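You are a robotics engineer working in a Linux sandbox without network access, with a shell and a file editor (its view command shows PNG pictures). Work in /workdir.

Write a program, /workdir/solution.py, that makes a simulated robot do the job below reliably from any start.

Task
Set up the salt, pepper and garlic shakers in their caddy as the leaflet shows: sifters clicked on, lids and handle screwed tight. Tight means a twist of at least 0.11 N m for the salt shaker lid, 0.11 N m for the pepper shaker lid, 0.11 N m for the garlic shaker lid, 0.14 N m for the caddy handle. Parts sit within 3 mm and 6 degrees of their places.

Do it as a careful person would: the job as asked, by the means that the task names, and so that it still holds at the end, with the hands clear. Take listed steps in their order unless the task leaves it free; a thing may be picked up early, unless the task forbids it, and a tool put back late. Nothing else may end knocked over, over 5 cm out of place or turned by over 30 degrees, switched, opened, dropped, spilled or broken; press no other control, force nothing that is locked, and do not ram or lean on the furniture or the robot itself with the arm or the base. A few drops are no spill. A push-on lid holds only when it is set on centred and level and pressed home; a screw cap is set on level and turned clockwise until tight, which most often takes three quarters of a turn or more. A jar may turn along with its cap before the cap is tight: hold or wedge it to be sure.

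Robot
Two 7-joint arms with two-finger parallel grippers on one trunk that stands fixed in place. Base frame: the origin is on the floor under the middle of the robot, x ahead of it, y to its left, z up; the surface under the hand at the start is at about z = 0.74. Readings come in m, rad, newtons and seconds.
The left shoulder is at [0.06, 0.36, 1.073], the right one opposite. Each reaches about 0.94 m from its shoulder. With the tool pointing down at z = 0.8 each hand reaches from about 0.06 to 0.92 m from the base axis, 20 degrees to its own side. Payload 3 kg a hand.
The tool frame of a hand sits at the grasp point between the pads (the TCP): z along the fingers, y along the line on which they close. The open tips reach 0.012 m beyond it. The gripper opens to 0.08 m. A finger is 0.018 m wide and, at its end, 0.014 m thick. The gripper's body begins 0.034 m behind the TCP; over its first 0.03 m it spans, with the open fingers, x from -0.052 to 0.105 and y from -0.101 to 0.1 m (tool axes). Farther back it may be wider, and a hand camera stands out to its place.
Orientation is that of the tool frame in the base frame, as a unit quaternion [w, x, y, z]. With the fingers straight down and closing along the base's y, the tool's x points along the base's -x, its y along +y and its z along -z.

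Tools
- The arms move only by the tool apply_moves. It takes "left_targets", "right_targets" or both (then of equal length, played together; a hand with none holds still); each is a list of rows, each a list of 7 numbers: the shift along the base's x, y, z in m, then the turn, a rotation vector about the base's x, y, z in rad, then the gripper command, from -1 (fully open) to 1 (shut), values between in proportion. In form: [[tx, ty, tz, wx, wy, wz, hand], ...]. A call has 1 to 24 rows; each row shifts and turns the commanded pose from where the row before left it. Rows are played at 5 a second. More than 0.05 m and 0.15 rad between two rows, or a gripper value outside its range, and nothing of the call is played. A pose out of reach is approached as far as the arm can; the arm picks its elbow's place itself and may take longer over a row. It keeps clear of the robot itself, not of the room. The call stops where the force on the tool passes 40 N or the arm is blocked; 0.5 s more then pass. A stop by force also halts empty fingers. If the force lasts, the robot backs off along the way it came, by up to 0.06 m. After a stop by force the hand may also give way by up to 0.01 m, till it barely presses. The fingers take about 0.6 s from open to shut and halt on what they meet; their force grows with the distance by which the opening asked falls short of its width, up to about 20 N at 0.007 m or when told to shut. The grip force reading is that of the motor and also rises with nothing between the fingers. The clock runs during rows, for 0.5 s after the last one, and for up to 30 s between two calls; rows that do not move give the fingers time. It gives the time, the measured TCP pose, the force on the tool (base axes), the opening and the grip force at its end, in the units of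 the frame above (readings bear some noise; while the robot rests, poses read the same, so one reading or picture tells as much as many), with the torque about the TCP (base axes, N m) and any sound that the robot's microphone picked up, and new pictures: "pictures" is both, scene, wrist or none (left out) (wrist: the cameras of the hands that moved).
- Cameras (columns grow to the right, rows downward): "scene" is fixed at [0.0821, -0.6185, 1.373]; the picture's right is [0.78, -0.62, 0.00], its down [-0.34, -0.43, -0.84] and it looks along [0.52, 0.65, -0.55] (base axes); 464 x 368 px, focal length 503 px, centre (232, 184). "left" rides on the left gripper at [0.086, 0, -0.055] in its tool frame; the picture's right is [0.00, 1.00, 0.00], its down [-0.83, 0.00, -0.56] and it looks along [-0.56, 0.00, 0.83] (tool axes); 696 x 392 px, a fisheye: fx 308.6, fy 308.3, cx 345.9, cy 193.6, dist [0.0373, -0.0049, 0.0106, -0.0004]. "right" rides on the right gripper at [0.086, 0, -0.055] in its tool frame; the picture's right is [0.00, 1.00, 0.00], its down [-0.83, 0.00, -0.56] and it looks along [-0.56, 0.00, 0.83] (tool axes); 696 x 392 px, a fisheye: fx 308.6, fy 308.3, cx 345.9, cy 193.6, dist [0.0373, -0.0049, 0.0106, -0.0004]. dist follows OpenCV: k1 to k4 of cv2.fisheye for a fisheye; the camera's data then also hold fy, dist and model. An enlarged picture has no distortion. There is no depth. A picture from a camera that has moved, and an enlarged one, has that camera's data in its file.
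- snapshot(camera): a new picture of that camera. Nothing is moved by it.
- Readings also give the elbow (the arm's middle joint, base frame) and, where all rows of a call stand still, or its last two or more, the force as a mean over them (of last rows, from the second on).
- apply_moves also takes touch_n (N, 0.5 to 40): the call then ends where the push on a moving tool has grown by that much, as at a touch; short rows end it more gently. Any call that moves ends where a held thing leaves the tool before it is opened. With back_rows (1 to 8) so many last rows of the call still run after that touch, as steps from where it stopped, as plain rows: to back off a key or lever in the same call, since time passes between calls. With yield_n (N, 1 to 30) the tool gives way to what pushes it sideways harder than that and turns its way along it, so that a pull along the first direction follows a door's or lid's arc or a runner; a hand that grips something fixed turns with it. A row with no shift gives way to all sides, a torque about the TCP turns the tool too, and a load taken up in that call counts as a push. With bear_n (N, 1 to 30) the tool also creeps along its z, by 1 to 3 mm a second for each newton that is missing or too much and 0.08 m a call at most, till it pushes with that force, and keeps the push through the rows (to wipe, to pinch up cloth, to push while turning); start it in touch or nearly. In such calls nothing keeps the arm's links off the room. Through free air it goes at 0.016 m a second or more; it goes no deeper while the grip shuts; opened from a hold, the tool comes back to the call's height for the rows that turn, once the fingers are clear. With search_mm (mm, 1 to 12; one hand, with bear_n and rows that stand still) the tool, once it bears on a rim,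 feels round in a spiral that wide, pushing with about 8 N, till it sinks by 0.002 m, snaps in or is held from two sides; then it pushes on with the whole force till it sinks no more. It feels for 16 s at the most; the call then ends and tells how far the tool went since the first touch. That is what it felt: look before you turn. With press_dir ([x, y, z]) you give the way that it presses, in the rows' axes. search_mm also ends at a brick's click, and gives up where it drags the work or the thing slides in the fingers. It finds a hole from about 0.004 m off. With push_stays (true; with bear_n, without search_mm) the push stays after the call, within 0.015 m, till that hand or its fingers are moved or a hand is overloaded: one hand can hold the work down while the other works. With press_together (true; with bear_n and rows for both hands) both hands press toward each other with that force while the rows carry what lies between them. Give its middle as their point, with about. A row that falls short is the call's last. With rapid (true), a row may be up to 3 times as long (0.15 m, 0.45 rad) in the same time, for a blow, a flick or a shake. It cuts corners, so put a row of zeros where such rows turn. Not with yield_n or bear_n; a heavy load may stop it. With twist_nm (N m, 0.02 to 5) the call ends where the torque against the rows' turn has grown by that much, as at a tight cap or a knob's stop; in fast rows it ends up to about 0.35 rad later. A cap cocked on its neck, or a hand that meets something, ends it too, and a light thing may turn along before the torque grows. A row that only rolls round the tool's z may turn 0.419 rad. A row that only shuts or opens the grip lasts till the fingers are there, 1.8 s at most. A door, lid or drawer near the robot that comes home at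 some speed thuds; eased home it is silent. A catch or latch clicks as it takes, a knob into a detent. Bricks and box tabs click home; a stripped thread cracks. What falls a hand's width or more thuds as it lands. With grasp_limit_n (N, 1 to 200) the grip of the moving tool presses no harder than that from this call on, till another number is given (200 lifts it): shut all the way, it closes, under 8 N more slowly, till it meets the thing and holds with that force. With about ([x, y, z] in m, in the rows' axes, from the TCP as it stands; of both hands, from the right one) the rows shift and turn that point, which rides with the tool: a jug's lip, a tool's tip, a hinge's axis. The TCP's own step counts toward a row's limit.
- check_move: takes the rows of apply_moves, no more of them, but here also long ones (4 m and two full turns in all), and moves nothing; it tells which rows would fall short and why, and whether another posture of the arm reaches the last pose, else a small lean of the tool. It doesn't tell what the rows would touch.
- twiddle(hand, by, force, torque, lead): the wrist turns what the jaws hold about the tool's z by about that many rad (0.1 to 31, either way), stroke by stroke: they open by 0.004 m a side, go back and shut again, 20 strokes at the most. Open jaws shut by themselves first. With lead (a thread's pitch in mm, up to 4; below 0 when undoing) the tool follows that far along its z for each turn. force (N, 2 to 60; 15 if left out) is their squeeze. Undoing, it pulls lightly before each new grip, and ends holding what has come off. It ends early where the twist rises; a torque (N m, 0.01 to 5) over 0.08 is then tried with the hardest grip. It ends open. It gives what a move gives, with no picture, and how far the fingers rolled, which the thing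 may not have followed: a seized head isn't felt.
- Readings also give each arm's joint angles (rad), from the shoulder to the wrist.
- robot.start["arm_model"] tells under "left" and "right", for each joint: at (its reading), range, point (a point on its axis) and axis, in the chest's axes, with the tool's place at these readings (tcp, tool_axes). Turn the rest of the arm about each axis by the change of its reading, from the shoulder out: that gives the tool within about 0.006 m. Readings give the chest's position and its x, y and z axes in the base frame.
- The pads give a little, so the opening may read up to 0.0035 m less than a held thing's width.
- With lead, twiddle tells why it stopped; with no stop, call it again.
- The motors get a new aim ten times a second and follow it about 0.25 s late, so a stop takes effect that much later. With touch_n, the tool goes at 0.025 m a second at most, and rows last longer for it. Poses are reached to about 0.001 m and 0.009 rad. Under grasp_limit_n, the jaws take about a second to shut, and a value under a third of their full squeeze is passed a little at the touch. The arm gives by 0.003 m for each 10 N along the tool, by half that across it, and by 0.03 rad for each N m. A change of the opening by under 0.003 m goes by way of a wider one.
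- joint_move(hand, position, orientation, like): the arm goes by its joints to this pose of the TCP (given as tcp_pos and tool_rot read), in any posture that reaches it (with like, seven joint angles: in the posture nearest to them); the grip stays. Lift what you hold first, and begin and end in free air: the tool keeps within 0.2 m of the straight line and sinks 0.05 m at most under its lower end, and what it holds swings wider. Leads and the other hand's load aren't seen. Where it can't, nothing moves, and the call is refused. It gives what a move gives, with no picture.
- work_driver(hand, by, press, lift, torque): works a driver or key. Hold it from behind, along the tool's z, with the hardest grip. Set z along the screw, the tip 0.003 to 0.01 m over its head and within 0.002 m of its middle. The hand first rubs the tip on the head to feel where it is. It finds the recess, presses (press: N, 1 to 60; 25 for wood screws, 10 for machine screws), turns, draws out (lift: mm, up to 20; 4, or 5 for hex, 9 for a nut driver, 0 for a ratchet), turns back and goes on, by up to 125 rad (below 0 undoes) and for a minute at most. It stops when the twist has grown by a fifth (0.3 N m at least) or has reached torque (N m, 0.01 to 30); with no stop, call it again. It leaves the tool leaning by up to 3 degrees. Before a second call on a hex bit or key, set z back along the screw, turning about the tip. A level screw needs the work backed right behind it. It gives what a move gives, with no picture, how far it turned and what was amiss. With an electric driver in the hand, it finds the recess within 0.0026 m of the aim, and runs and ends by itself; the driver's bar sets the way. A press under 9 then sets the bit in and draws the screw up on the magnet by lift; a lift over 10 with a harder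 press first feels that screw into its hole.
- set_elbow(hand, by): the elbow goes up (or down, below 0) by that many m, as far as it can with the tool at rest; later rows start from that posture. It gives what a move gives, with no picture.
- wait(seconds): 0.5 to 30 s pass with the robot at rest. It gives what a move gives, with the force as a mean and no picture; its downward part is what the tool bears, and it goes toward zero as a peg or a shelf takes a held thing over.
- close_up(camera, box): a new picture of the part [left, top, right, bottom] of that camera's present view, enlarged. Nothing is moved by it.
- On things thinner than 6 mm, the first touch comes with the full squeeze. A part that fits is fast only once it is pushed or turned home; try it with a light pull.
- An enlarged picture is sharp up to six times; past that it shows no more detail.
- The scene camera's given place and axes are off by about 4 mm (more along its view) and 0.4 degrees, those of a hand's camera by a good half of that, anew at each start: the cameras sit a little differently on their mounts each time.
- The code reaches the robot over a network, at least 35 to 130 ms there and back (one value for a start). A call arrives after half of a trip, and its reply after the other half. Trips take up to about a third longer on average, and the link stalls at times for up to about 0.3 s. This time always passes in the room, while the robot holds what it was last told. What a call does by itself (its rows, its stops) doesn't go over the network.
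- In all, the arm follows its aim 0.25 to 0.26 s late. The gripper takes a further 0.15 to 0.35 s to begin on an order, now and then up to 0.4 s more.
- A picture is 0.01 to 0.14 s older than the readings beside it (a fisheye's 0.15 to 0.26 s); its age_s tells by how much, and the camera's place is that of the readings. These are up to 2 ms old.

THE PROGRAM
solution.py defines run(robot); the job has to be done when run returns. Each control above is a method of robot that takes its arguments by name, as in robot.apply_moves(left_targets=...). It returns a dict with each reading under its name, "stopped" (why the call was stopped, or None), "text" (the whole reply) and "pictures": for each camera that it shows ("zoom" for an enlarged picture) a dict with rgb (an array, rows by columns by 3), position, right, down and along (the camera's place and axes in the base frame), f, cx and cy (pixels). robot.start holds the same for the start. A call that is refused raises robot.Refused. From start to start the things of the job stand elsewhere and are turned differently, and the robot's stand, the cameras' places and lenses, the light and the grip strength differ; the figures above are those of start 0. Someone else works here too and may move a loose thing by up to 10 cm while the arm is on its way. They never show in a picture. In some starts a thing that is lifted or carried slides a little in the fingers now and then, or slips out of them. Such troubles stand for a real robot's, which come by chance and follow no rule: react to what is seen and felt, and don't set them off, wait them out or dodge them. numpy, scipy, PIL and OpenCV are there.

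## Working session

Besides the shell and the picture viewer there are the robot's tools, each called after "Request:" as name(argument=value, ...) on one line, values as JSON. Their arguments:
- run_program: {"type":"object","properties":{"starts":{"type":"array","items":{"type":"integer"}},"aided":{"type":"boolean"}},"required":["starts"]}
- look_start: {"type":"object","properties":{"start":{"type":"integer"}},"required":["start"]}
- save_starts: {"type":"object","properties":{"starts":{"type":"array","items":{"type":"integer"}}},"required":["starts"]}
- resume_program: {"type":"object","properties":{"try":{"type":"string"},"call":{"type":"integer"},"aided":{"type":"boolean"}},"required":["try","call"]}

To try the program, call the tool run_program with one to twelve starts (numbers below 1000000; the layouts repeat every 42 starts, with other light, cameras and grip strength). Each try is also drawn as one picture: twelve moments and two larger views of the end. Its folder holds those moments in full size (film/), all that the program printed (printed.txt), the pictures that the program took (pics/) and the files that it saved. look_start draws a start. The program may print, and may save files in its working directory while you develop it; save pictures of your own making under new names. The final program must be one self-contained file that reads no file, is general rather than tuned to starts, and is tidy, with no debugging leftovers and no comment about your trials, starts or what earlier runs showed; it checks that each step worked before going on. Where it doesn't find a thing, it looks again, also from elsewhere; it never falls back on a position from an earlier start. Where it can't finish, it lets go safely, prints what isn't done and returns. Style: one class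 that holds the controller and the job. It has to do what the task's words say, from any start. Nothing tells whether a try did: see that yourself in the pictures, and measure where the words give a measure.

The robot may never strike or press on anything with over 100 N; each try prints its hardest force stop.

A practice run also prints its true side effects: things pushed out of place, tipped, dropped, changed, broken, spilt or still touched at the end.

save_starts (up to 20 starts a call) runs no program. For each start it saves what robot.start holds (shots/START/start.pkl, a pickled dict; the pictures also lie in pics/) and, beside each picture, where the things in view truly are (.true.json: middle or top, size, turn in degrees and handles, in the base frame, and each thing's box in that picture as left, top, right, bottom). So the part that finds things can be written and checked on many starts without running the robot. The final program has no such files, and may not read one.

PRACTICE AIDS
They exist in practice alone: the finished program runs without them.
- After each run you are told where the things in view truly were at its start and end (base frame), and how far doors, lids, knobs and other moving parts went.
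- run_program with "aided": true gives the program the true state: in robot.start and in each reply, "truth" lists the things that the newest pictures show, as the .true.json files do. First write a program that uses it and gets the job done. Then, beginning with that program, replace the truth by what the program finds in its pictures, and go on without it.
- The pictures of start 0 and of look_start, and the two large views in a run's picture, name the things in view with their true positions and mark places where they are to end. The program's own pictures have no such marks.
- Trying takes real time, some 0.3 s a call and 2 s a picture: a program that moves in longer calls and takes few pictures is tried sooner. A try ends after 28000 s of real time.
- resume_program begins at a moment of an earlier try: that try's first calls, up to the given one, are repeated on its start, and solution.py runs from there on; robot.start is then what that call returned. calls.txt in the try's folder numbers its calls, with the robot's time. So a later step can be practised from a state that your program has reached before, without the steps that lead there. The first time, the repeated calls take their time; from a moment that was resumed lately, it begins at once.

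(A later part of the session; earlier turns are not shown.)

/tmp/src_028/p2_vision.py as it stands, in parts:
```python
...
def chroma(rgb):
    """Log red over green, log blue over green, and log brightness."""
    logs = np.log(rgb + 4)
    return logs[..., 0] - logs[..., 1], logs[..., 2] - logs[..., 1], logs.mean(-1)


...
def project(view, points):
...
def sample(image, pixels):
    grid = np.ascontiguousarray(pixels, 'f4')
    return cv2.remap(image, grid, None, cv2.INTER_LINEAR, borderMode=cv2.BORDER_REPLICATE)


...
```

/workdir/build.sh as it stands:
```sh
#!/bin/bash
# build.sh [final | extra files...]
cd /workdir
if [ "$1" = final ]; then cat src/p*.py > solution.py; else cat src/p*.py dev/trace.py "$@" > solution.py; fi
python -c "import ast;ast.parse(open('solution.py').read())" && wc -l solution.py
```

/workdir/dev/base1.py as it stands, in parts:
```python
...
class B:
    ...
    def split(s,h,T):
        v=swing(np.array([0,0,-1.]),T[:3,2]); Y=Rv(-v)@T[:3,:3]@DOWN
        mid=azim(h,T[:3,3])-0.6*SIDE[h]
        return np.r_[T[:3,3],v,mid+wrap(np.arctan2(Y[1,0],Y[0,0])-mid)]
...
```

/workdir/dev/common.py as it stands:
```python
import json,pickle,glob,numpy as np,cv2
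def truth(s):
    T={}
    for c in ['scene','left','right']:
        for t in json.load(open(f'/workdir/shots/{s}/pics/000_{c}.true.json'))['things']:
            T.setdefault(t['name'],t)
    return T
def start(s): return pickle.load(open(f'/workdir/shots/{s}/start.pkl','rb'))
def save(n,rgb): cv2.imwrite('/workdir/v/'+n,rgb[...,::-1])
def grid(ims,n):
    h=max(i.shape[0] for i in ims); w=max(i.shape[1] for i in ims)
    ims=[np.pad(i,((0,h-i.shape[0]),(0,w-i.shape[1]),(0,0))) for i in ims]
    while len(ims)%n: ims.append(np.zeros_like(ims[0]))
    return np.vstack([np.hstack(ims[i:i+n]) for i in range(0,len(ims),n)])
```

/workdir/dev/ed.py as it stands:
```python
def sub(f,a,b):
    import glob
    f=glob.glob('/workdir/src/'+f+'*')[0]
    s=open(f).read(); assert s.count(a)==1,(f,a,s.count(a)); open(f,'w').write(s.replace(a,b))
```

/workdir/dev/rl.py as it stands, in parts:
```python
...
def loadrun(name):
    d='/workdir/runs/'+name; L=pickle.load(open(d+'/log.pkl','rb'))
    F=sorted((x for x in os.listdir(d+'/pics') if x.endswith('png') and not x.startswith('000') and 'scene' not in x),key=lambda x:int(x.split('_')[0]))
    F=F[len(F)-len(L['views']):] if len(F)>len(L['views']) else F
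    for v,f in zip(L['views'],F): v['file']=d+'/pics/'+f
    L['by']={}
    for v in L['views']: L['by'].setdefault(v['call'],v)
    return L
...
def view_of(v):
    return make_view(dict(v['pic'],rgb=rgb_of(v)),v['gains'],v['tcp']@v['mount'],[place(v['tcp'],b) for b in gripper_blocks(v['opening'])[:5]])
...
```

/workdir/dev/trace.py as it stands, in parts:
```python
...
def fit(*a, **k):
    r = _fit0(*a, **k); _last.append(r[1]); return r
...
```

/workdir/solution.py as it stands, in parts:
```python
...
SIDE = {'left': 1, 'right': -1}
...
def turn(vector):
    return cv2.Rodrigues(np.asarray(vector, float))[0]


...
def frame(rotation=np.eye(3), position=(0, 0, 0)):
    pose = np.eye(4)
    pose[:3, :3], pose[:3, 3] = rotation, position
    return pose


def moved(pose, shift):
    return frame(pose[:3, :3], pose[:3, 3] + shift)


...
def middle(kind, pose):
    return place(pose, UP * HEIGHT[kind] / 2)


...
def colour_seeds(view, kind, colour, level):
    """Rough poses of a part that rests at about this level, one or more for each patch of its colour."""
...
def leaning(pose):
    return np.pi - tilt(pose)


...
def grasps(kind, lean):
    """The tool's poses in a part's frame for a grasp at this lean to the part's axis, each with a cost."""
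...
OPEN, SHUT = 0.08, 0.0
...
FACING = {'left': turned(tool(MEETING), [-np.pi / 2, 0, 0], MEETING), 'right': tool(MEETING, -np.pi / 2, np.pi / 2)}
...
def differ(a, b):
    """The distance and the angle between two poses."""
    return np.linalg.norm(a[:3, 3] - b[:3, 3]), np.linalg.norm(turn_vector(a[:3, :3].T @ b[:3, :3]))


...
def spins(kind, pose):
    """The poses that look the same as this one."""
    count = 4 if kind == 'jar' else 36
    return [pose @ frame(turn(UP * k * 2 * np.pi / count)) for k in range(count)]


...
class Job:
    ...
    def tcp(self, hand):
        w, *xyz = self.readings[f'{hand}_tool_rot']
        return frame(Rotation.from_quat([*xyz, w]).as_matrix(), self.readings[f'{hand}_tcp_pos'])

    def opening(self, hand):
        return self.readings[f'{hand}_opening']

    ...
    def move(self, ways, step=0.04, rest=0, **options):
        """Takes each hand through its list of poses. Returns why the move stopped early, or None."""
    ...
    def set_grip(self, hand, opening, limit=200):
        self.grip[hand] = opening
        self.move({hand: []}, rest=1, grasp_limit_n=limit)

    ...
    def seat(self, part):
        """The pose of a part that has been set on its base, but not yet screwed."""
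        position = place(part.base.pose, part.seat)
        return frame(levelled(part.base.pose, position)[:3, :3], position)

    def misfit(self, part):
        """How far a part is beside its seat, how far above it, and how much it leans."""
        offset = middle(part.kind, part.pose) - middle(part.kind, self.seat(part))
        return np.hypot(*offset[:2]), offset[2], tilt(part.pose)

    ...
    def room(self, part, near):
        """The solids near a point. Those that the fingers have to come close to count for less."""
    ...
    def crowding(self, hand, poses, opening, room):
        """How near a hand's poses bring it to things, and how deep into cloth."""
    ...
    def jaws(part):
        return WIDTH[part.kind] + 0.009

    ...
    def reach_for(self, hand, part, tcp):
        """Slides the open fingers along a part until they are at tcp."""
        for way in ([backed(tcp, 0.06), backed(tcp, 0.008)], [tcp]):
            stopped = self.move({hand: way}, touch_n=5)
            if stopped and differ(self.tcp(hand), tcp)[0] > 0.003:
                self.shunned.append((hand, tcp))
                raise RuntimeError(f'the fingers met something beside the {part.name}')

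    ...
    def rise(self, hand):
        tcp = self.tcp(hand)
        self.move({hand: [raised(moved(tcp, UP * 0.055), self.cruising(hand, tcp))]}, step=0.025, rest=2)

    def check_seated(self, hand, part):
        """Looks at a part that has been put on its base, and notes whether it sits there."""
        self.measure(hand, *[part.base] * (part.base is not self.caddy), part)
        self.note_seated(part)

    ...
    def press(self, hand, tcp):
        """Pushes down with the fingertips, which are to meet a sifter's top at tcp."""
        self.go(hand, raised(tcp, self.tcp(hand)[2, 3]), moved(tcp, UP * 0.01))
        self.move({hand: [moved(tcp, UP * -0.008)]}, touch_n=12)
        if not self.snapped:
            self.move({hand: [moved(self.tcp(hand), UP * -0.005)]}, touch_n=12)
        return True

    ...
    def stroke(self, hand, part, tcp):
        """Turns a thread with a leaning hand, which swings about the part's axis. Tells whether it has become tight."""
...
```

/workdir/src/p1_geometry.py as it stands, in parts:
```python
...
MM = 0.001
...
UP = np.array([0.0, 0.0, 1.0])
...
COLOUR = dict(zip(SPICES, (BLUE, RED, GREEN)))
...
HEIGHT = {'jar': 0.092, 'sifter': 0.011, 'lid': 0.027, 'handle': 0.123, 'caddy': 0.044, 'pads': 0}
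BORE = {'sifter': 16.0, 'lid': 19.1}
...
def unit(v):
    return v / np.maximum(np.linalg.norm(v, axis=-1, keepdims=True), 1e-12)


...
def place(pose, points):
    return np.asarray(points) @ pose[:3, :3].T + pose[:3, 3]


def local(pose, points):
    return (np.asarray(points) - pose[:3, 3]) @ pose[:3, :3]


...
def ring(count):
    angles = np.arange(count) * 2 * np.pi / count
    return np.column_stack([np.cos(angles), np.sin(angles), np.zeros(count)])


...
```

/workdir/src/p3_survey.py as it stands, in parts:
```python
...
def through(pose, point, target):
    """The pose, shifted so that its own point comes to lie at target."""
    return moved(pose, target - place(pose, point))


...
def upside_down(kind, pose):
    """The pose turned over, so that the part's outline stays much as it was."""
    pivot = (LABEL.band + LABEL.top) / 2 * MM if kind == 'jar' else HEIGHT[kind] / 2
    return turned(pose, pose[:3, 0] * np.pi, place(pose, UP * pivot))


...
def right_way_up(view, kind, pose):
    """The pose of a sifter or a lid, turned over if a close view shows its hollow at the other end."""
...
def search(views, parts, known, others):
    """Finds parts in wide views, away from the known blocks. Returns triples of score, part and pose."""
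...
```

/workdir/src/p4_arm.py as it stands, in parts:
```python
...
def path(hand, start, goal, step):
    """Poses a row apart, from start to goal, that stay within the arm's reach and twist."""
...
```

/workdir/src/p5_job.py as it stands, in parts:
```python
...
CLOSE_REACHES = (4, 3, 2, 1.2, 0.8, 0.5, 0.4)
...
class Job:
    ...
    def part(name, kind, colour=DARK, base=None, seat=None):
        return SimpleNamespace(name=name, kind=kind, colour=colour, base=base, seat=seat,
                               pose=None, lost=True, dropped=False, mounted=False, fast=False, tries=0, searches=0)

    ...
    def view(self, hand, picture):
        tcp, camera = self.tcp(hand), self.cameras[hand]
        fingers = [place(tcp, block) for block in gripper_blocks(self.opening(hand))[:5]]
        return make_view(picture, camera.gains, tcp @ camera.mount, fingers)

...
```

```bash
cd /workdir && awk '/^!! #180/,/^!! #423/' runs/031_start138/log.txt | grep -v 'apply_m\|set_grip' | cut -c1-190 | head -90
```

```text
!! #180 [346] note: the salt shaker lid slipped out of the fingers best 0.00
#181 [347] advance ======== salt shaker lid
  #183 find salt shaker lid LOST at(509.5 54.1 909.8) t0.4 ERR(-27.5 -94.9 156.8) tt180 ty141.0 s0.46 
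!! #185 [353] inspect: the salt shaker lid is not where it was best 0.28
   #186 [355] joint_m right p[0.6007, -0.2197, 1.05] F[0.2, 0.6, 0.7] M[0.03, 0.01, 0.04] w0.0797 
  #195 survey 
      caddy  at(630.5 75.9 762.0) t0.0 ERR(0.5 0.9 0.0) tt0 ty-90.0
      salt shaker lid  at(537.4 149.9 753.5) t0.0 ERR(0.4 0.9 0.5) tt180 ty141.0
      pepper shaker lid  at(718.8 -180.5 762.5) t0.0 ERR(-0.2 -0.5 0.5) tt0 ty162.0
      garlic shaker lid  at(520.4 -197.2 758.6) t17.2 ERR(-0.6 -0.2 -0.4) tt19 ty-136.0
      caddy handle  at(684.8 -94.2 808.3) t0.1 ERR(0.8 0.8 -1.7) tt0 ty158.0 s0.67 11.0s
  #195 plan salt shaker lid c5.9 right seat_goals h18.6 lam7 lean8 tw-1.73 st0.605  13.7s
#195 [366] approach salt shaker lid
   #197 [395] joint_m left p[0.3598, 0.4203, 1.0505] F[-0.6, 0.1, 0.1] M[0.01, 0.0, -0.02] w0.0797 
  #200 inspect at(536.6 149.1 753.5) t180.0 ERR(-0.4 0.1 0.5) tt180 ty141.0 s0.82 
  #200 plan salt shaker lid c2.9 right turning_goals h8.4 lam-172 lean8 tw-1.71 st0.604  20.5s
  #202 inspect at(537.2 149.1 754.1) t1.0 ERR(0.2 0.1 1.1) tt180 ty141.0 s0.83 
  #202 plan salt shaker lid c4.3 right seat_goals h18.6 lam7 lean9 tw-1.63 st0.600  7.7s
  #205 inspect at(536.3 149.0 753.5) t180.0 ERR(-0.7 0.0 0.5) tt180 ty141.0 s0.82 
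  #205 inspect at(535.9 149.1 753.5) t180.0 ERR(-1.1 0.1 0.5) tt180 ty141.0 s0.89 
  #205 plan salt shaker lid c2.6 right turning_goals h8.4 lam-172 lean8 tw-1.63 st0.602  20.7s
  #207 inspect at(537.1 149.0 754.3) t1.1 ERR(0.1 0.0 1.3) tt180 ty141.0 s0.92 
  #207 plan salt shaker lid c4.4 right seat_goals h18.6 lam7 lean9 tw-1.60 st0.600  9.7s
  #210 inspect at(536.6 148.9 753.5) t180.0 ERR(-0.4 -0.1 0.5) tt180 ty141.0 s0.82 
  #210 inspect at(535.9 149.1 753.5) t180.0 ERR(-1.1 0.1 0.5) tt180 ty141.0 s0.91 1.3s
  #210 plan salt shaker lid c2.8 right turning_goals h8.4 lam-172 lean8 tw-1.59 st0.601  20.1s
  #212 inspect at(537.0 149.1 754.3) t1.1 ERR(0.0 0.1 1.3) tt180 ty141.0 s0.94 1.2s
  #212 plan salt shaker lid c4.4 right seat_goals h18.6 lam7 lean9 tw-1.71 st0.601  8.7s
  #215 inspect at(536.7 149.1 753.5) t180.0 ERR(-0.3 0.1 0.5) tt180 ty141.0 s0.82 
  #215 inspect at(536.0 149.1 753.5) t180.0 ERR(-1.0 0.1 0.5) tt180 ty141.0 s0.90 1.4s
  #215 plan salt shaker lid c2.8 right turning_goals h8.4 lam-172 lean8 tw-1.70 st0.603  20.9s
  #217 inspect at(537.0 149.0 754.3) t1.2 ERR(0.0 0.0 1.3) tt180 ty141.0 s0.91 1.7s
  #217 plan salt shaker lid c4.5 right seat_goals h18.6 lam7 lean9 tw-1.59 st0.599  9.0s
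  #220 inspect at(536.4 149.0 753.5) t180.0 ERR(-0.6 -0.0 0.5) tt180 ty141.0 s0.82 
  #220 inspect at(535.9 149.1 753.5) t180.0 ERR(-1.1 0.1 0.5) tt180 ty141.0 s0.92 2.1s
  #220 plan salt shaker lid c2.8 right turning_goals h8.4 lam-172 lean8 tw-1.58 st0.601  21.4s
  #222 inspect at(537.0 149.1 754.4) t1.1 ERR(0.0 0.1 1.4) tt180 ty141.0 s0.93 2.0s
  #222 plan salt shaker lid c4.3 right seat_goals h18.6 lam7 lean9 tw-1.62 st0.600  6.5s
!! #222 [565] approach: the salt shaker lid looks different from each side best 0.94
#224 [576] advance ======== salt shaker lid
  #224 plan salt shaker lid c4.3 right seat_goals h18.6 lam7 lean9 tw-1.62 st0.600  6.9s
#224 [576] approach salt shaker lid
  #227 inspect at(536.3 149.2 753.5) t180.0 ERR(-0.7 0.2 0.5) tt180 ty141.0 s0.82 
  #227 plan salt shaker lid c2.7 right turning_goals h8.4 lam-172 lean8 tw-1.61 st0.602  20.3s
  #229 inspect at(537.3 149.2 753.5) t0.0 ERR(0.3 0.2 0.5) tt180 ty141.0 s0.82 
  #229 plan salt shaker lid c4.6 right seat_goals h18.6 lam7 lean7 tw-1.71 st0.605  8.4s
  #232 inspect at(536.1 148.9 753.5) t180.0 ERR(-0.9 -0.1 0.5) tt180 ty141.0 s0.82 
  #232 inspect at(537.3 149.2 753.5) t0.0 ERR(0.3 0.2 0.5) tt180 ty141.0 s0.81 
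  #232 plan salt shaker lid c4.3 right seat_goals h18.6 lam7 lean7 tw-1.64 st0.603  8.6s
  #234 inspect at(537.4 149.1 753.5) t0.0 ERR(0.4 0.1 0.5) tt180 ty141.0 s0.82 
  #236 reach_for off(-1.4 -0.3 -0.7)  
  #241 measure_held True at(623.2 151.3 907.8) t1.2 ERR(0.2 2.3 -1.2) tt180 ty-141.0 tcp-in-part(0.1 -3.2 19.2) axis[-0.1524 -0.0009 -0.9883] s0.64 
  #242 refit True salt shaker at(622.0 147.9 796.6) t0.1 ERR(0.0 -0.1 -0.4) tt0 ty-180.0 s0.73 
  #261 lower False off(-1.7 -1.2 21.8)  
  #264 measure_held True at(618.7 146.2 908.7) t0.5 ERR(0.7 2.2 -1.3) tt179 ty-140.0 tcp-in-part(0.1 -3.2 19.2) axis[-0.1578 -0.0008 -0.9875] s0.63 
  #265 refit True salt shaker at(622.0 148.7 796.5) t0.1 ERR(0.0 0.7 -0.5) tt0 ty-180.0 s0.74 
  #284 lower False off(-0.9 -1.8 22.9)  
  #287 measure_held True at(621.6 148.8 906.7) t0.6 ERR(0.6 2.8 -1.3) tt179 ty-141.0 tcp-in-part(0.1 -3.2 19.2) axis[-0.1623 -0.0015 -0.9867] s0.63 
  #288 refit True salt shaker at(622.1 148.9 796.7) t0.1 ERR(0.1 0.9 -0.3) tt0 ty-180.0 s0.73 
  #307 lower False off(-1.0 -0.5 22.7)  
  #310 measure_held True at(620.8 148.2 907.4) t0.5 ERR(-0.2 2.2 -0.6) tt179 ty-140.0 tcp-in-part(0.1 -3.1 19.1) axis[-0.1691 -0.0023 -0.9856] s0.64 
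  #311 refit True salt shaker at(622.0 148.8 796.7) t0.0 ERR(-0.0 0.8 -0.3) tt0 ty-180.0 s0.72 
  #330 lower False off(-0.5 -2.7 22.5)  
  #333 measure_held True at(622.2 146.1 907.6) t0.4 ERR(0.2 2.1 -1.4) tt179 ty-141.0 tcp-in-part(0.1 -3.1 19.1) axis[-0.1753 -0.0039 -0.9845] s0.64 
  #334 refit True salt shaker at(622.3 149.0 796.5) t0.1 ERR(0.3 1.0 -0.5) tt0 ty-180.0 s0.72 
  #353 lower False off(-0.9 -1.7 21.9)  
  #356 measure_held True at(621.3 147.3 911.6) t0.8 ERR(0.3 2.3 -0.4) tt179 ty-141.0 tcp-in-part(0.0 -3.0 19.0) axis[-0.1883 -0.0046 -0.9821] s0.68 
  #357 refit True salt shaker at(622.1 148.7 796.8) t0.1 ERR(0.1 0.7 -0.2) tt0 ty180.0 s0.72 
  #376 lower False off(-0.0 -1.2 21.9)  
  #379 measure_held True at(622.2 148.1 907.5) t0.4 ERR(0.2 2.1 -1.5) tt179 ty-141.0 tcp-in-part(0.1 -3.1 19.0) axis[-0.1959 -0.005  -0.9806] s0.65 
  #380 refit True salt shaker at(622.2 149.1 796.6) t0.1 ERR(0.2 1.1 -0.4) tt0 ty-180.0 s0.72 
  #399 lower False off(-0.4 -0.1 21.8)  
  #402 measure_held True at(620.2 148.8 908.8) t0.5 ERR(0.2 2.8 -1.2) tt179 ty-141.0 tcp-in-part(-0.0 -3.1 19.0) axis[-0.1986 -0.0056 -0.9801] s0.67 
  #403 refit True salt shaker at(622.2 148.9 796.8) t0.1 ERR(0.2 0.9 -0.2) tt0 ty-180.0 s0.74 
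  #422 lower False off(-1.8 -1.4 23.2)  
!! #423 [802] put: the salt shaker lid does not go into its place best 0.74
```

```bash
cd /workdir && cat dev/t62.py; cat dev/t33.py; cat dev/rl.py; OMP_NUM_THREADS=1 python dev/t33.py 031_start138 200 202 229 232 234 241
```

```text
from rl import *
import re
BORE={'sifter':16.0,'lid':19.1}
def hollow(view,kind,pose):
    eye=local(pose,view.eye); z=HEIGHT[kind]*(eye[2]>0)
    light=[chroma(sample(view.rgb,project(view,place(pose,ring(48)*(BORE[kind]+d)*MM+UP*z))[None])[0])[2] for d in (0.6,-1.6)]
    d=light[0]-light[1]
    return np.percentile(d,[25,50,75]),unit(eye-UP*z)[2]
res={}
for run in sys.argv[1:]:
  for f in sorted(glob.glob(f'/workdir/runs/{run}*/log.pkl')):
    r=f.split('/')[-2]; L=loadrun(r); C=sorted(L['by']); cur=None; seen=set()
    for l in open(f[:-3]+'txt'):
        m=re.search(r'\] approach (.*)',l)
        if m: cur=m[1].strip()
        m=re.search(r'#(\d+) inspect at\((\S+) (\S+) (\S+)\) t(\S+)',l)
        if m and cur and ('sifter' in cur or 'lid' in cur) and int(m[1]) in L['by'] and m[1] not in seen:
            seen.add(m[1]); c=int(m[1]); nxt=[x for x in C if x>c]
            if not nxt: continue
            kind='lid' if 'lid' in cur else 'sifter'; v=view_of(L['by'][c]); col=COLOUR[cur.split()[0]]
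            P=L['by'][c]['parts'][cur]; P=through(P,UP*HEIGHT[kind]/2,np.array([float(m[i]) for i in (2,3,4)])*MM)
            P,s=fit([v],kind,col,P,CLOSE_REACHES)
            h,e=hollow(v,kind,P); res.setdefault((kind,abs(float(m[5]))>150),[]).append((h[1],h[0],h[2],e,s,r,c))
for k,a in res.items():
    a.sort(); print(k,len(a))
    for x in (a if k[1] else a[:2]+a[-5:]): print('  ',np.round(x[:5],2),*x[5:])
from rl import *
L=loadrun(sys.argv[1]); C=sorted(L['by'])
sheet(L,[min(C,key=lambda c:abs(c-int(a))) for a in sys.argv[2:]],n=4 if len(sys.argv)>8 else 3)
from common import *
import os,time,sys
np.set_printoptions(precision=4,suppress=True,linewidth=200)
for f in sorted(glob.glob('/workdir/src/p*.py')): exec(compile(open(f).read(),f,'exec'))
def loadrun(name):
    d='/workdir/runs/'+name; L=pickle.load(open(d+'/log.pkl','rb'))
    F=sorted((x for x in os.listdir(d+'/pics') if x.endswith('png') and not x.startswith('000') and 'scene' not in x),key=lambda x:int(x.split('_')[0]))
    F=F[len(F)-len(L['views']):] if len(F)>len(L['views']) else F
    for v,f in zip(L['views'],F): v['file']=d+'/pics/'+f
    L['by']={}
    for v in L['views']: L['by'].setdefault(v['call'],v)
    return L
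def rgb_of(v): return cv2.imread(v['file'])[...,::-1].copy()
def view_of(v):
    return make_view(dict(v['pic'],rgb=rgb_of(v)),v['gains'],v['tcp']@v['mount'],[place(v['tcp'],b) for b in gripper_blocks(v['opening'])[:5]])
def sheet(L,calls,name='a.png',n=3,h=400):
    ims=[]
    for c in calls:
        im=rgb_of(L['by'][c]); im=cv2.resize(im,(im.shape[1]*h//im.shape[0],h),interpolation=cv2.INTER_AREA)
        cv2.putText(im,str(c),(4,20),0,.6,(255,255,0),2); ims.append(im)
    rows=[np.hstack(ims[i:i+n]) for i in range(0,len(ims),n)]; save(name,grid(rows,1))
def show_fit(view,kind,colour,P,reach=1.5e-3,size=450,pad=1.25,others=NOTHING):
    im=np.clip(255*(np.clip(view.rgb,0,255)/255)**.8,0,255).astype('u1')
    u=project(view,place(P,np.vstack(blocks(kind)))); c=(u.min(0)+u.max(0))/2; r=(u.max(0)-u.min(0)).max()/2*pad; k=size/2/r
    im=cv2.warpAffine(im,np.float32([[k,0,size/2-k*c[0]],[0,k,size/2-k*c[1]]]),(size,size),flags=cv2.INTER_CUBIC)
    pts,N,o,cl,px,ins=find_edges(view,others,P,outline(kind,colour,view,P),reach)
    pt=lambda X: tuple(int(x) for x in np.round(((project(view,X)-c)*k+size/2)*16))
    for p,n,d,w in zip(pts,N,o,cl):
        cv2.circle(im,pt(p),20,(255,255,0) if w>.5 else (255,0,255),-1,cv2.LINE_AA,4)
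        if w>.5: cv2.line(im,pt(p),pt(p+n*d*3),(0,0,0),1,cv2.LINE_AA,4)
    return im
```

View /workdir/v/a.png

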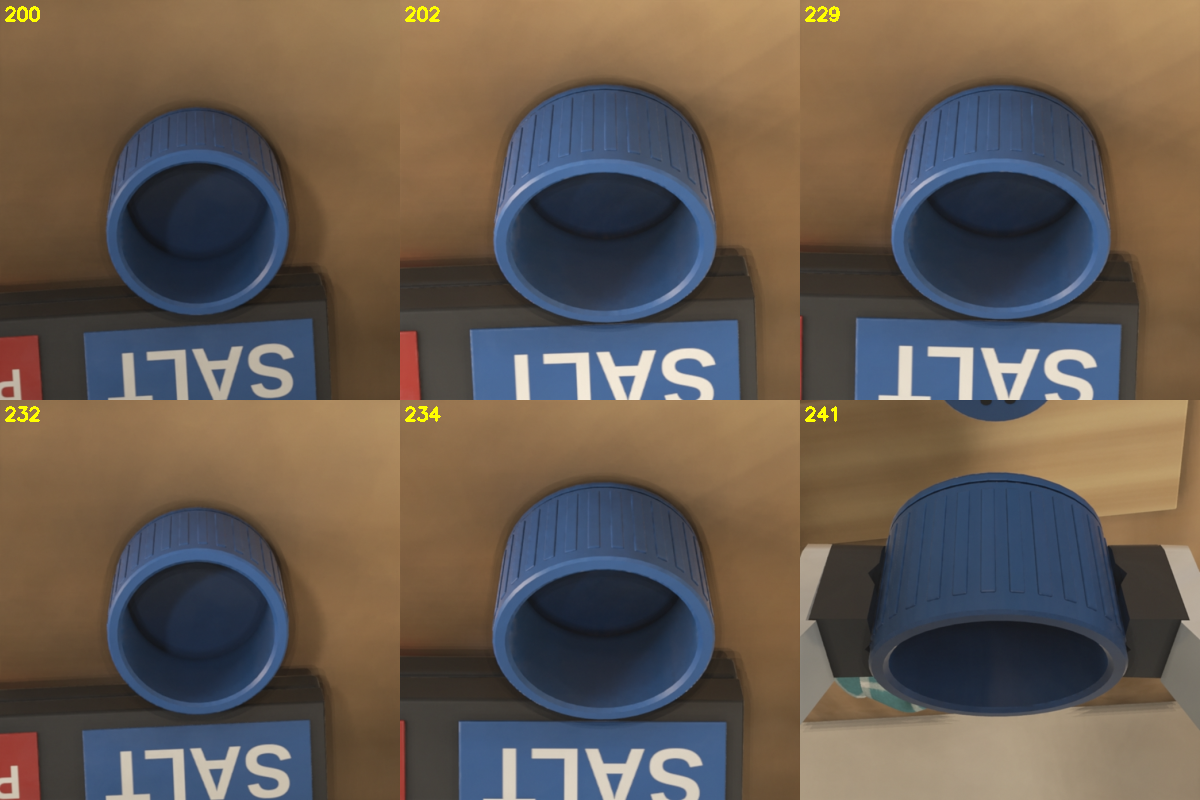

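```bash
cd /workdir/dev && cat > t63.py <<'EOF'
from rl import *
import re
def hollow(view,kind,col,pose):
    facing=unit(local(pose,view.eye)-UP*HEIGHT[kind]/2)[2]
    if abs(facing)<.45: return None
    H=pose if facing<0 else upside_down(kind,pose)
    H,s=fit([view],kind,col,H,CLOSE_REACHES[1:])
    out=[]
    for a,b in ((0.6,-1.6),(0.8,-2.5),(1.0,-3.5)):
        rings=np.array([ring(48)*(BORE[kind]+o)*MM for o in (a,b)])
        rim,ins=chroma(sample(view.rgb,project(view,place(H,rings))))[2]
        out.append(np.median(rim-ins))
    return out+[abs(facing),s]
res={}
for run in sys.argv[1:]:
  for f in sorted(glob.glob(f'/workdir/runs/{run}*/log.pkl')):
    r=f.split('/')[-2]; L=loadrun(r); C=sorted(L['by']); cur=None; seen=set()
    for l in open(f[:-3]+'txt'):
        m=re.search(r'\] approach (.*)',l)
        if m: cur=m[1].strip()
        m=re.search(r'#(\d+) inspect at\((\S+) (\S+) (\S+)\) t(\S+) ERR.* tt(\d+)',l)
        if m and cur and ('sifter' in cur or 'lid' in cur) and int(m[1]) in L['by'] and m[1] not in seen:
            seen.add(m[1]); c=int(m[1]); tt=int(m[6])
            if 60<tt<120: continue
            kind='lid' if 'lid' in cur else 'sifter'; v=view_of(L['by'][c]); col=COLOUR[cur.split()[0]]
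            P=L['by'][c]['parts'][cur]; P=through(P,UP*HEIGHT[kind]/2,np.array([float(m[i]) for i in (2,3,4)])*MM)
            if P[2,2]<0: P=upside_down(kind,P)
            P,s=fit([v],kind,col,P,CLOSE_REACHES)
            h=hollow(v,kind,col,P)
            if h: res.setdefault((kind,tt>120),[]).append((*h,s,r,c))
for k,a in res.items():
    a.sort(); print(k,len(a))
    for x in (a[:8]+a[-1:] if k[1] else a[:1]+a[-6:]): print('  ',np.round(x[:6],2),*x[6:])
EOF
OMP_NUM_THREADS=1 python t63.py 028 029 030 031
```

```text
('sifter', False) 178
   [-0.48 -0.54 -0.57  0.83  0.77  0.76] 028_start123 130
   [0.   0.   0.03 0.49 0.77 0.78] 028_start142 120
   [0.   0.   0.01 0.98 0.73 0.67] 028_start126 166
   [ 0.01 -0.04 -0.08  0.95  0.77  0.79] 031_start134 159
   [ 0.01 -0.    0.02  0.84  0.72  0.78] 031_start132 124
   [0.02 0.02 0.02 0.84 0.77 0.79] 031_start138 135
   [0.04 0.07 0.1  0.59 0.77 0.72] 031_start148 181
('lid', False) 156
   [-0.02 -0.03 -0.04  0.97  0.48  0.5 ] 030_start139 436
   [0.01 0.   0.01 0.86 0.81 0.82] 030_start131 86
   [ 0.01  0.01 -0.01  0.96  0.79  0.81] 031_start141 305
   [0.01 0.01 0.01 0.94 0.81 0.8 ] 031_start138 501
   [0.01 0.02 0.02 0.95 0.81 0.82] 028_start136 193
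   [0.01 0.02 0.03 0.86 0.77 0.8 ] 028_start137 234
   [0.02 0.01 0.02 0.94 0.75 0.78] 028_start137 232
('sifter', True) 24
   [0.11 0.12 0.37 0.87 0.64 0.51] 031_start134 173
   [0.36 0.36 0.37 0.69 0.72 0.64] 031_start129 298
   [0.36 0.35 0.39 0.57 0.77 0.67] 031_start134 178
   [0.37 0.39 0.39 0.81 0.77 0.68] 031_start134 176
   [0.42 0.38 0.38 0.85 0.77 0.67] 031_start129 296
   [0.47 0.5  0.47 0.9  0.77 0.68] 030_start133 418
   [0.48 0.51 0.51 0.85 0.77 0.68] 029_start139 125
   [0.49 0.51 0.52 0.83 0.77 0.68] 029_start139 49
   [1.15 1.25 0.26 0.93 0.77 0.68] 030_start133 413
('lid', True) 28
   [0.4  0.7  0.76 0.79 0.81 0.82] 031_start148 292
   [0.4  0.44 0.49 0.65 0.82 0.81] 030_start139 465
   [0.42 0.68 0.61 0.91 0.82 0.79] 031_start148 290
   [0.42 0.54 0.6  0.89 0.82 0.82] 030_start139 463
   [0.44 0.63 0.65 0.91 0.8  0.82] 031_start138 215
   [0.44 0.67 0.63 0.84 0.82 0.82] 031_start138 437
   [0.44 0.64 0.65 0.92 0.81 0.82] 031_start138 232
   [0.45 0.5  0.56 0.84 0.82 0.82] 031_start132 279
   [0.66 0.72 0.76 0.94 0.82 0.82] 029_start139 161
```

```bash
cd /workdir && cp -r src /tmp/src_031 && cat dev/ed.py && python - <<'EOF'
import sys; sys.path.insert(0,'dev')
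from ed import sub
sub('p3','''def right_way_up(view, kind, pose):
    """The pose of a sifter or a lid, turned over if a close view shows its hollow at the other end."""
    facing = unit(local(pose, view.eye) - UP * HEIGHT[kind] / 2)[2]
    if kind not in BORE or abs(facing) < 0.45:
        return pose
    rings = np.array([ring(48) * (BORE[kind] + offset) * MM + UP * HEIGHT[kind] * (facing > 0) for offset in (0.6, -1.6)])
    rim, inside = chroma(sample(view.rgb, project(view, place(pose, rings))))[2]
    return upside_down(kind, pose) if (np.median(rim - inside) > 0.2) == (facing > 0) else pose
''','''def right_way_up(view, part, pose):
    """The pose of a sifter or a lid, turned over if a close view shows its hollow at the other end."""
    facing = unit(local(pose, view.eye) - UP * HEIGHT[part.kind] / 2)[2]
    if part.kind not in BORE or abs(facing) < 0.45:
        return pose
    hollow, closed = (pose, upside_down(part.kind, pose))[::1 if facing < 0 else -1]
    hollow = fit([view], part.kind, part.colour, hollow, CLOSE_REACHES[1:])[0]
    rings = np.array([ring(48) * (BORE[part.kind] + offset) * MM for offset in (0.9, -3)])
    rim, inside = chroma(sample(view.rgb, project(view, place(hollow, rings))))[2]
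    return hollow if np.median(rim - inside) > 0.18 else closed
''')
sub('p5','right_way_up(views[-1], part.kind, pose)','right_way_up(views[-1], part, pose)')
sub('p5','CLOSE_REACHES = (4, 3, 2, 1.2, 0.8, 0.5, 0.4)\n','')
sub('p2','''FLAT = (0.03, 0.03, 1e-5, 1e-4, 1e-4, 0.5)
''','''FLAT = (0.03, 0.03, 1e-5, 1e-4, 1e-4, 0.5)
CLOSE_REACHES = (4, 3, 2, 1.2, 0.8, 0.5, 0.4)
''')
EOF
for s in 129 141; do echo == $s; grep -n 'did not arrive' -B6 runs/031_start$s/log.txt | grep -v set_grip | cut -c1-330 | head -32; done
```

```text
def sub(f,a,b):
    import glob
    f=glob.glob('/workdir/src/'+f+'*')[0]
    s=open(f).read(); assert s.count(a)==1,(f,a,s.count(a)); open(f,'w').write(s.replace(a,b))
== 129
155-      garlic shaker lid  at(772.4 -81.2 757.1) t15.0 ERR(1.4 0.8 -1.9) tt16 ty-16.0
156-      caddy handle  at(390.3 -192.3 801.5) t0.0 ERR(0.3 -0.3 0.5) tt0 ty-150.0 s0.81 24.9s
157-  #161 plan garlic shaker c8.7 left standing_goals h65.0 lam38 lean53 tw-1.94 st0.364  3.7s
158-#161 [315] approach garlic shaker
159-   #163 [348] joint_m right p[0.3592, -0.42, 1.0501] F[0.0, -0.7, 0.3] M[-0.02, 0.01, -0.01] w0.0787 
160-   #165 [356] apply_m left p[0.4458, 0.1517, 0.9514] F[-0.1, -0.3, 0.0] M[0.01, -0.02, -0.01] w0.0552  left hand out of reach, approached as far as the arm can: row 7 (row 7: joint 6 at its end (1 is at the shoulder); short by 0.008 m and 0.14 rad)
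161:!! #165 [356] go: the left hand did not arrive: None best 0.00
162-#165 [356] advance ======== garlic shaker
163-  #165 plan garlic shaker c10.8 left standing_goals h65.0 lam38 lean53 tw-1.94 st0.364  4.1s
164-#165 [356] approach garlic shaker
165-   #168 [368] joint_m left p[0.6003, 0.2201, 1.0502] F[0.5, 0.5, -0.6] M[-0.03, 0.02, 0.01] w0.0552 
166-   #170 [375] apply_m left p[0.4449, 0.1554, 0.9546] F[0.7, 1.1, 0.0] M[-0.01, -0.01, 0.0] w0.0552  left hand out of reach, approached as far as the arm can: row 3 (row 3: joint 6 at its end (1 is at the shoulder); short by 0.009 m and 0.14 rad)
167:!! #170 [375] go: the left hand did not arrive: None best 0.00
--
183-#188 [411] advance ======== garlic shaker
184-  #188 plan garlic shaker c7.6 left standing_goals h65.0 lam38 lean53 tw-2.01 st0.362  3.9s
185-#188 [411] approach garlic shaker
186-   #190 [420] joint_m left p[0.5999, 0.2195, 1.0496] F[0.2, 0.2, 0.7] M[-0.05, 0.01, 0.01] w0.0548 
187-   #192 [427] apply_m left p[0.379, 0.0741, 0.9532] F[-0.5, 0.3, 0.4] M[0.04, -0.01, 0.0] w0.0548  left hand out of reach, approached as far as the arm can: row 6 (row 6: joint 4, 6 at its end (1 is at the shoulder); short by 0.011 m and 0.122 rad)
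188:!! #192 [427] go: the left hand did not arrive: None best 0.00
== 141
62-  #57 plan pepper shaker c10.7 left standing_goals h65.0 lam53 lean38 tw-2.36 st0.357  3.7s
63-#57 [110] approach pepper shaker
64-   #59 [144] joint_m right p[0.3603, -0.4199, 1.0493] F[0.7, -0.1, -0.7] M[-0.01, 0.0, -0.05] w0.0801 
65-  #63 inspect at(519.9 89.8 805.4) t86.4 ERR(-2.1 0.8 2.4) tt90 ty-159.0 s0.73 
66-  #63 plan pepper shaker c8.8 left standing_goals h65.0 lam45 lean41 tw-2.28 st0.355  3.2s
67-   #64 [159] apply_m left p[0.4635, 0.1222, 0.9138] F[0.6, -0.3, 0.1] M[0.02, -0.01, -0.02] w0.0549  left hand out of reach, approached as far as the arm can: row 2 (row 2: joint 1, 6 at its end (1 is at the shoulder); short by 0.029 m and 0.0 rad)
68:!! #64 [159] go: the left hand did not arrive: None best 0.00
```

```bash
cd /workdir && python - <<'EOF'
import sys; sys.path.insert(0,'dev')
from ed import sub
sub('p3','''            seeds = [seed for view in views for level in levels for seed in colour_seeds(view, part.kind, part.colour, level)]
''','''            seeds = [seed for view, level in product(views, levels)
                     for seed in colour_seeds(view, part.kind, part.colour, level)]
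''')
sub('p4','''    centred = [(at(tips + clear if along > 0 else HEIGHT[kind] / MM - tips - clear), cost) for clear, cost in clearances]
''','''    centred = [(at(tips + gap if along > 0 else HEIGHT[kind] / MM - tips - gap), cost) for gap, cost in clearances]
''')
sub('p5','''        for first in range(0, count, 24):
            batch = {name: own[first:first + 24] for name, own in targets.items()}
''','''        for begin in range(0, count, 24):
            batch = {name: own[begin:begin + 24] for name, own in targets.items()}
''')
sub('p5','''        near = 4 * np.exp(-gap.clip(0) / 0.0015) + 5 * room.firm * np.exp(-gap.clip(0) / 0.0045) - 4000 * gap.clip(None, 0)
''','''        clear, overlap = gap.clip(0), (-gap).clip(0)
        near = 4 * np.exp(-clear / 0.0015) + 5 * room.firm * np.exp(-clear / 0.0045) + 4000 * overlap
''')
sub('p5','''            worst = lambda hand, grasp: max(
                self.cost(hand, [pose @ frame(turn(UP * angle)) @ grasp], self.jaws(part), room) for angle in sweep)
            options = [spin @ grasps(part.kind, lean)[0][0] for spin in spins(part.kind, np.eye(4))]
            cost, hand, grasp = min(((worst(hand, grasp), hand, grasp) for hand in SIDE for grasp in options), key=first)
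            if cost < 30:
''','''            swept = [pose @ frame(turn(UP * angle)) for angle in sweep]
            options = [(max(self.cost(hand, [at @ grasp], self.jaws(part), room) for at in swept), hand, grasp)
                       for hand, grasp in product(SIDE, grasps_round(part.kind, lean))]
            cost, hand, grasp = min(options, key=first)
            if cost < 30:
''')
sub('p5','''        grasp = min((spin @ grasps(part.kind, 0)[0][0] for spin in spins(part.kind, np.eye(4))),
                    key=lambda option: differ(part.pose @ option, FACING[taker])[1])
''','''        grasp = min(grasps_round(part.kind, 0), key=lambda option: differ(part.pose @ option, FACING[taker])[1])
''')
sub('p5','''def spun_like(kind, pose, other):
''','''def grasps_round(kind, lean):
    """The first of a part's grasps at this lean, from each side."""
    return [spin @ grasps(kind, lean)[0][0] for spin in spins(kind, np.eye(4))]


def spun_like(kind, pose, other):
''')
sub('p5','''        origin = self.held.origin if self.held else part.pose
        self.held = SimpleNamespace(hand=hand, part=part, taken=taken, pose=taken, width=self.opening(hand), origin=origin)
''','''        self.held = SimpleNamespace(hand=hand, part=part, taken=taken, pose=taken, width=self.opening(hand),
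                                    origin=self.held.origin if self.held else part.pose)
''')
sub('p5','''        room = self.room(part, middle(part.kind, part.pose))
        self.held = None
        self.set_grip(hand, min(np.arange(self.jaws(part), OPEN + MM, 0.004).clip(0, OPEN),
                                key=lambda opening: self.crowding(hand, [self.tcp(hand)], opening, room) - 250 * opening))
''','''        tcp, room = self.tcp(hand), self.room(part, middle(part.kind, part.pose))
        self.held = None
        self.set_grip(hand, min(np.arange(self.jaws(part), OPEN + MM, 0.004).clip(0, OPEN),
                                key=lambda opening: self.crowding(hand, [tcp], opening, room) - 250 * opening))
''')
sub('p5','''        if travel:
            self.reach_for(hand, part, tcp())
            done = (self.twiddle if leaning(tcp()) < 0.1 else self.stroke)(hand, part, tcp())
        else:
            done = self.press(hand, moved(tcp(), UP * (HEIGHT[part.kind] - 0.002)))
        self.rise(hand)
        part.pose = moved(self.seat(part), UP * -travel / 2)
        self.check_seated(hand, part)
        part.fast = done and part.mounted and (self.snapped and not travel or self.misfit(part)[1] < 0.001 - travel * 0.7)
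''','''        if travel:
            self.reach_for(hand, part, tcp())
            tight = self.twiddle(hand, part) if leaning(tcp()) < 0.1 else self.stroke(hand, part, tcp())
        else:
            self.press(hand, moved(tcp(), UP * (HEIGHT[part.kind] - 0.002)))
        self.rise(hand)
        part.pose = moved(self.seat(part), UP * -travel / 2)
        self.check_seated(hand, part)
        home = self.misfit(part)[1] < 0.001 - 0.7 * travel
        part.fast = part.mounted and ((tight and home) if travel else (self.snapped or home))
''')
sub('p5','''            self.move({hand: [moved(self.tcp(hand), UP * -0.005)]}, touch_n=12)
        return True

    def twiddle(self, hand, part, _):''','''            self.move({hand: [moved(self.tcp(hand), UP * -0.005)]}, touch_n=12)

    def twiddle(self, hand, part):''')
EOF
awk 'length>120{print FILENAME": "FNR": "length}' src/*.py; ./build.sh final && python - <<'EOF'
import ast,re,collections
s=open('/workdir/solution.py').read(); t=ast.parse(s)
defs=[n.name for n in ast.walk(t) if isinstance(n,ast.FunctionDef)]+[x.id for n in t.body if isinstance(n,ast.Assign) for tt in n.targets for x in ast.walk(tt) if isinstance(x,ast.Name)]
for n in t.body:
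    if isinstance(n,(ast.Import,ast.ImportFrom)): defs+=[a.asname or a.name for a in n.names]
print([d for d in defs if len(re.findall(r'\b'+d+r'\b',s))<2])
for f in ast.walk(t):
    if isinstance(f,ast.FunctionDef):
        names=collections.Counter(x.id for x in ast.walk(f) if isinstance(x,ast.Name) and isinstance(x.ctx,ast.Load))
        st={x.id for x in ast.walk(f) if isinstance(x,ast.Name) and isinstance(x.ctx,ast.Store)}|{a.arg for a in f.args.args}
        u=[x for x in st if not names[x] and x not in('_','self')]
        if u: print(f.name,u)
print('no doc:',[f.name for f in ast.walk(t) if isinstance(f,ast.FunctionDef) and not ast.get_docstring(f) and f.end_lineno-f.lineno>5])
EOF
```

```text
1757 solution.py
['__init__']
no doc: ['project', 'caddy_tags', '__init__', 'close_view', 'grasp', 'run']
```

```bash
cd /workdir && ./build.sh
```

```text
1848 solution.py
```

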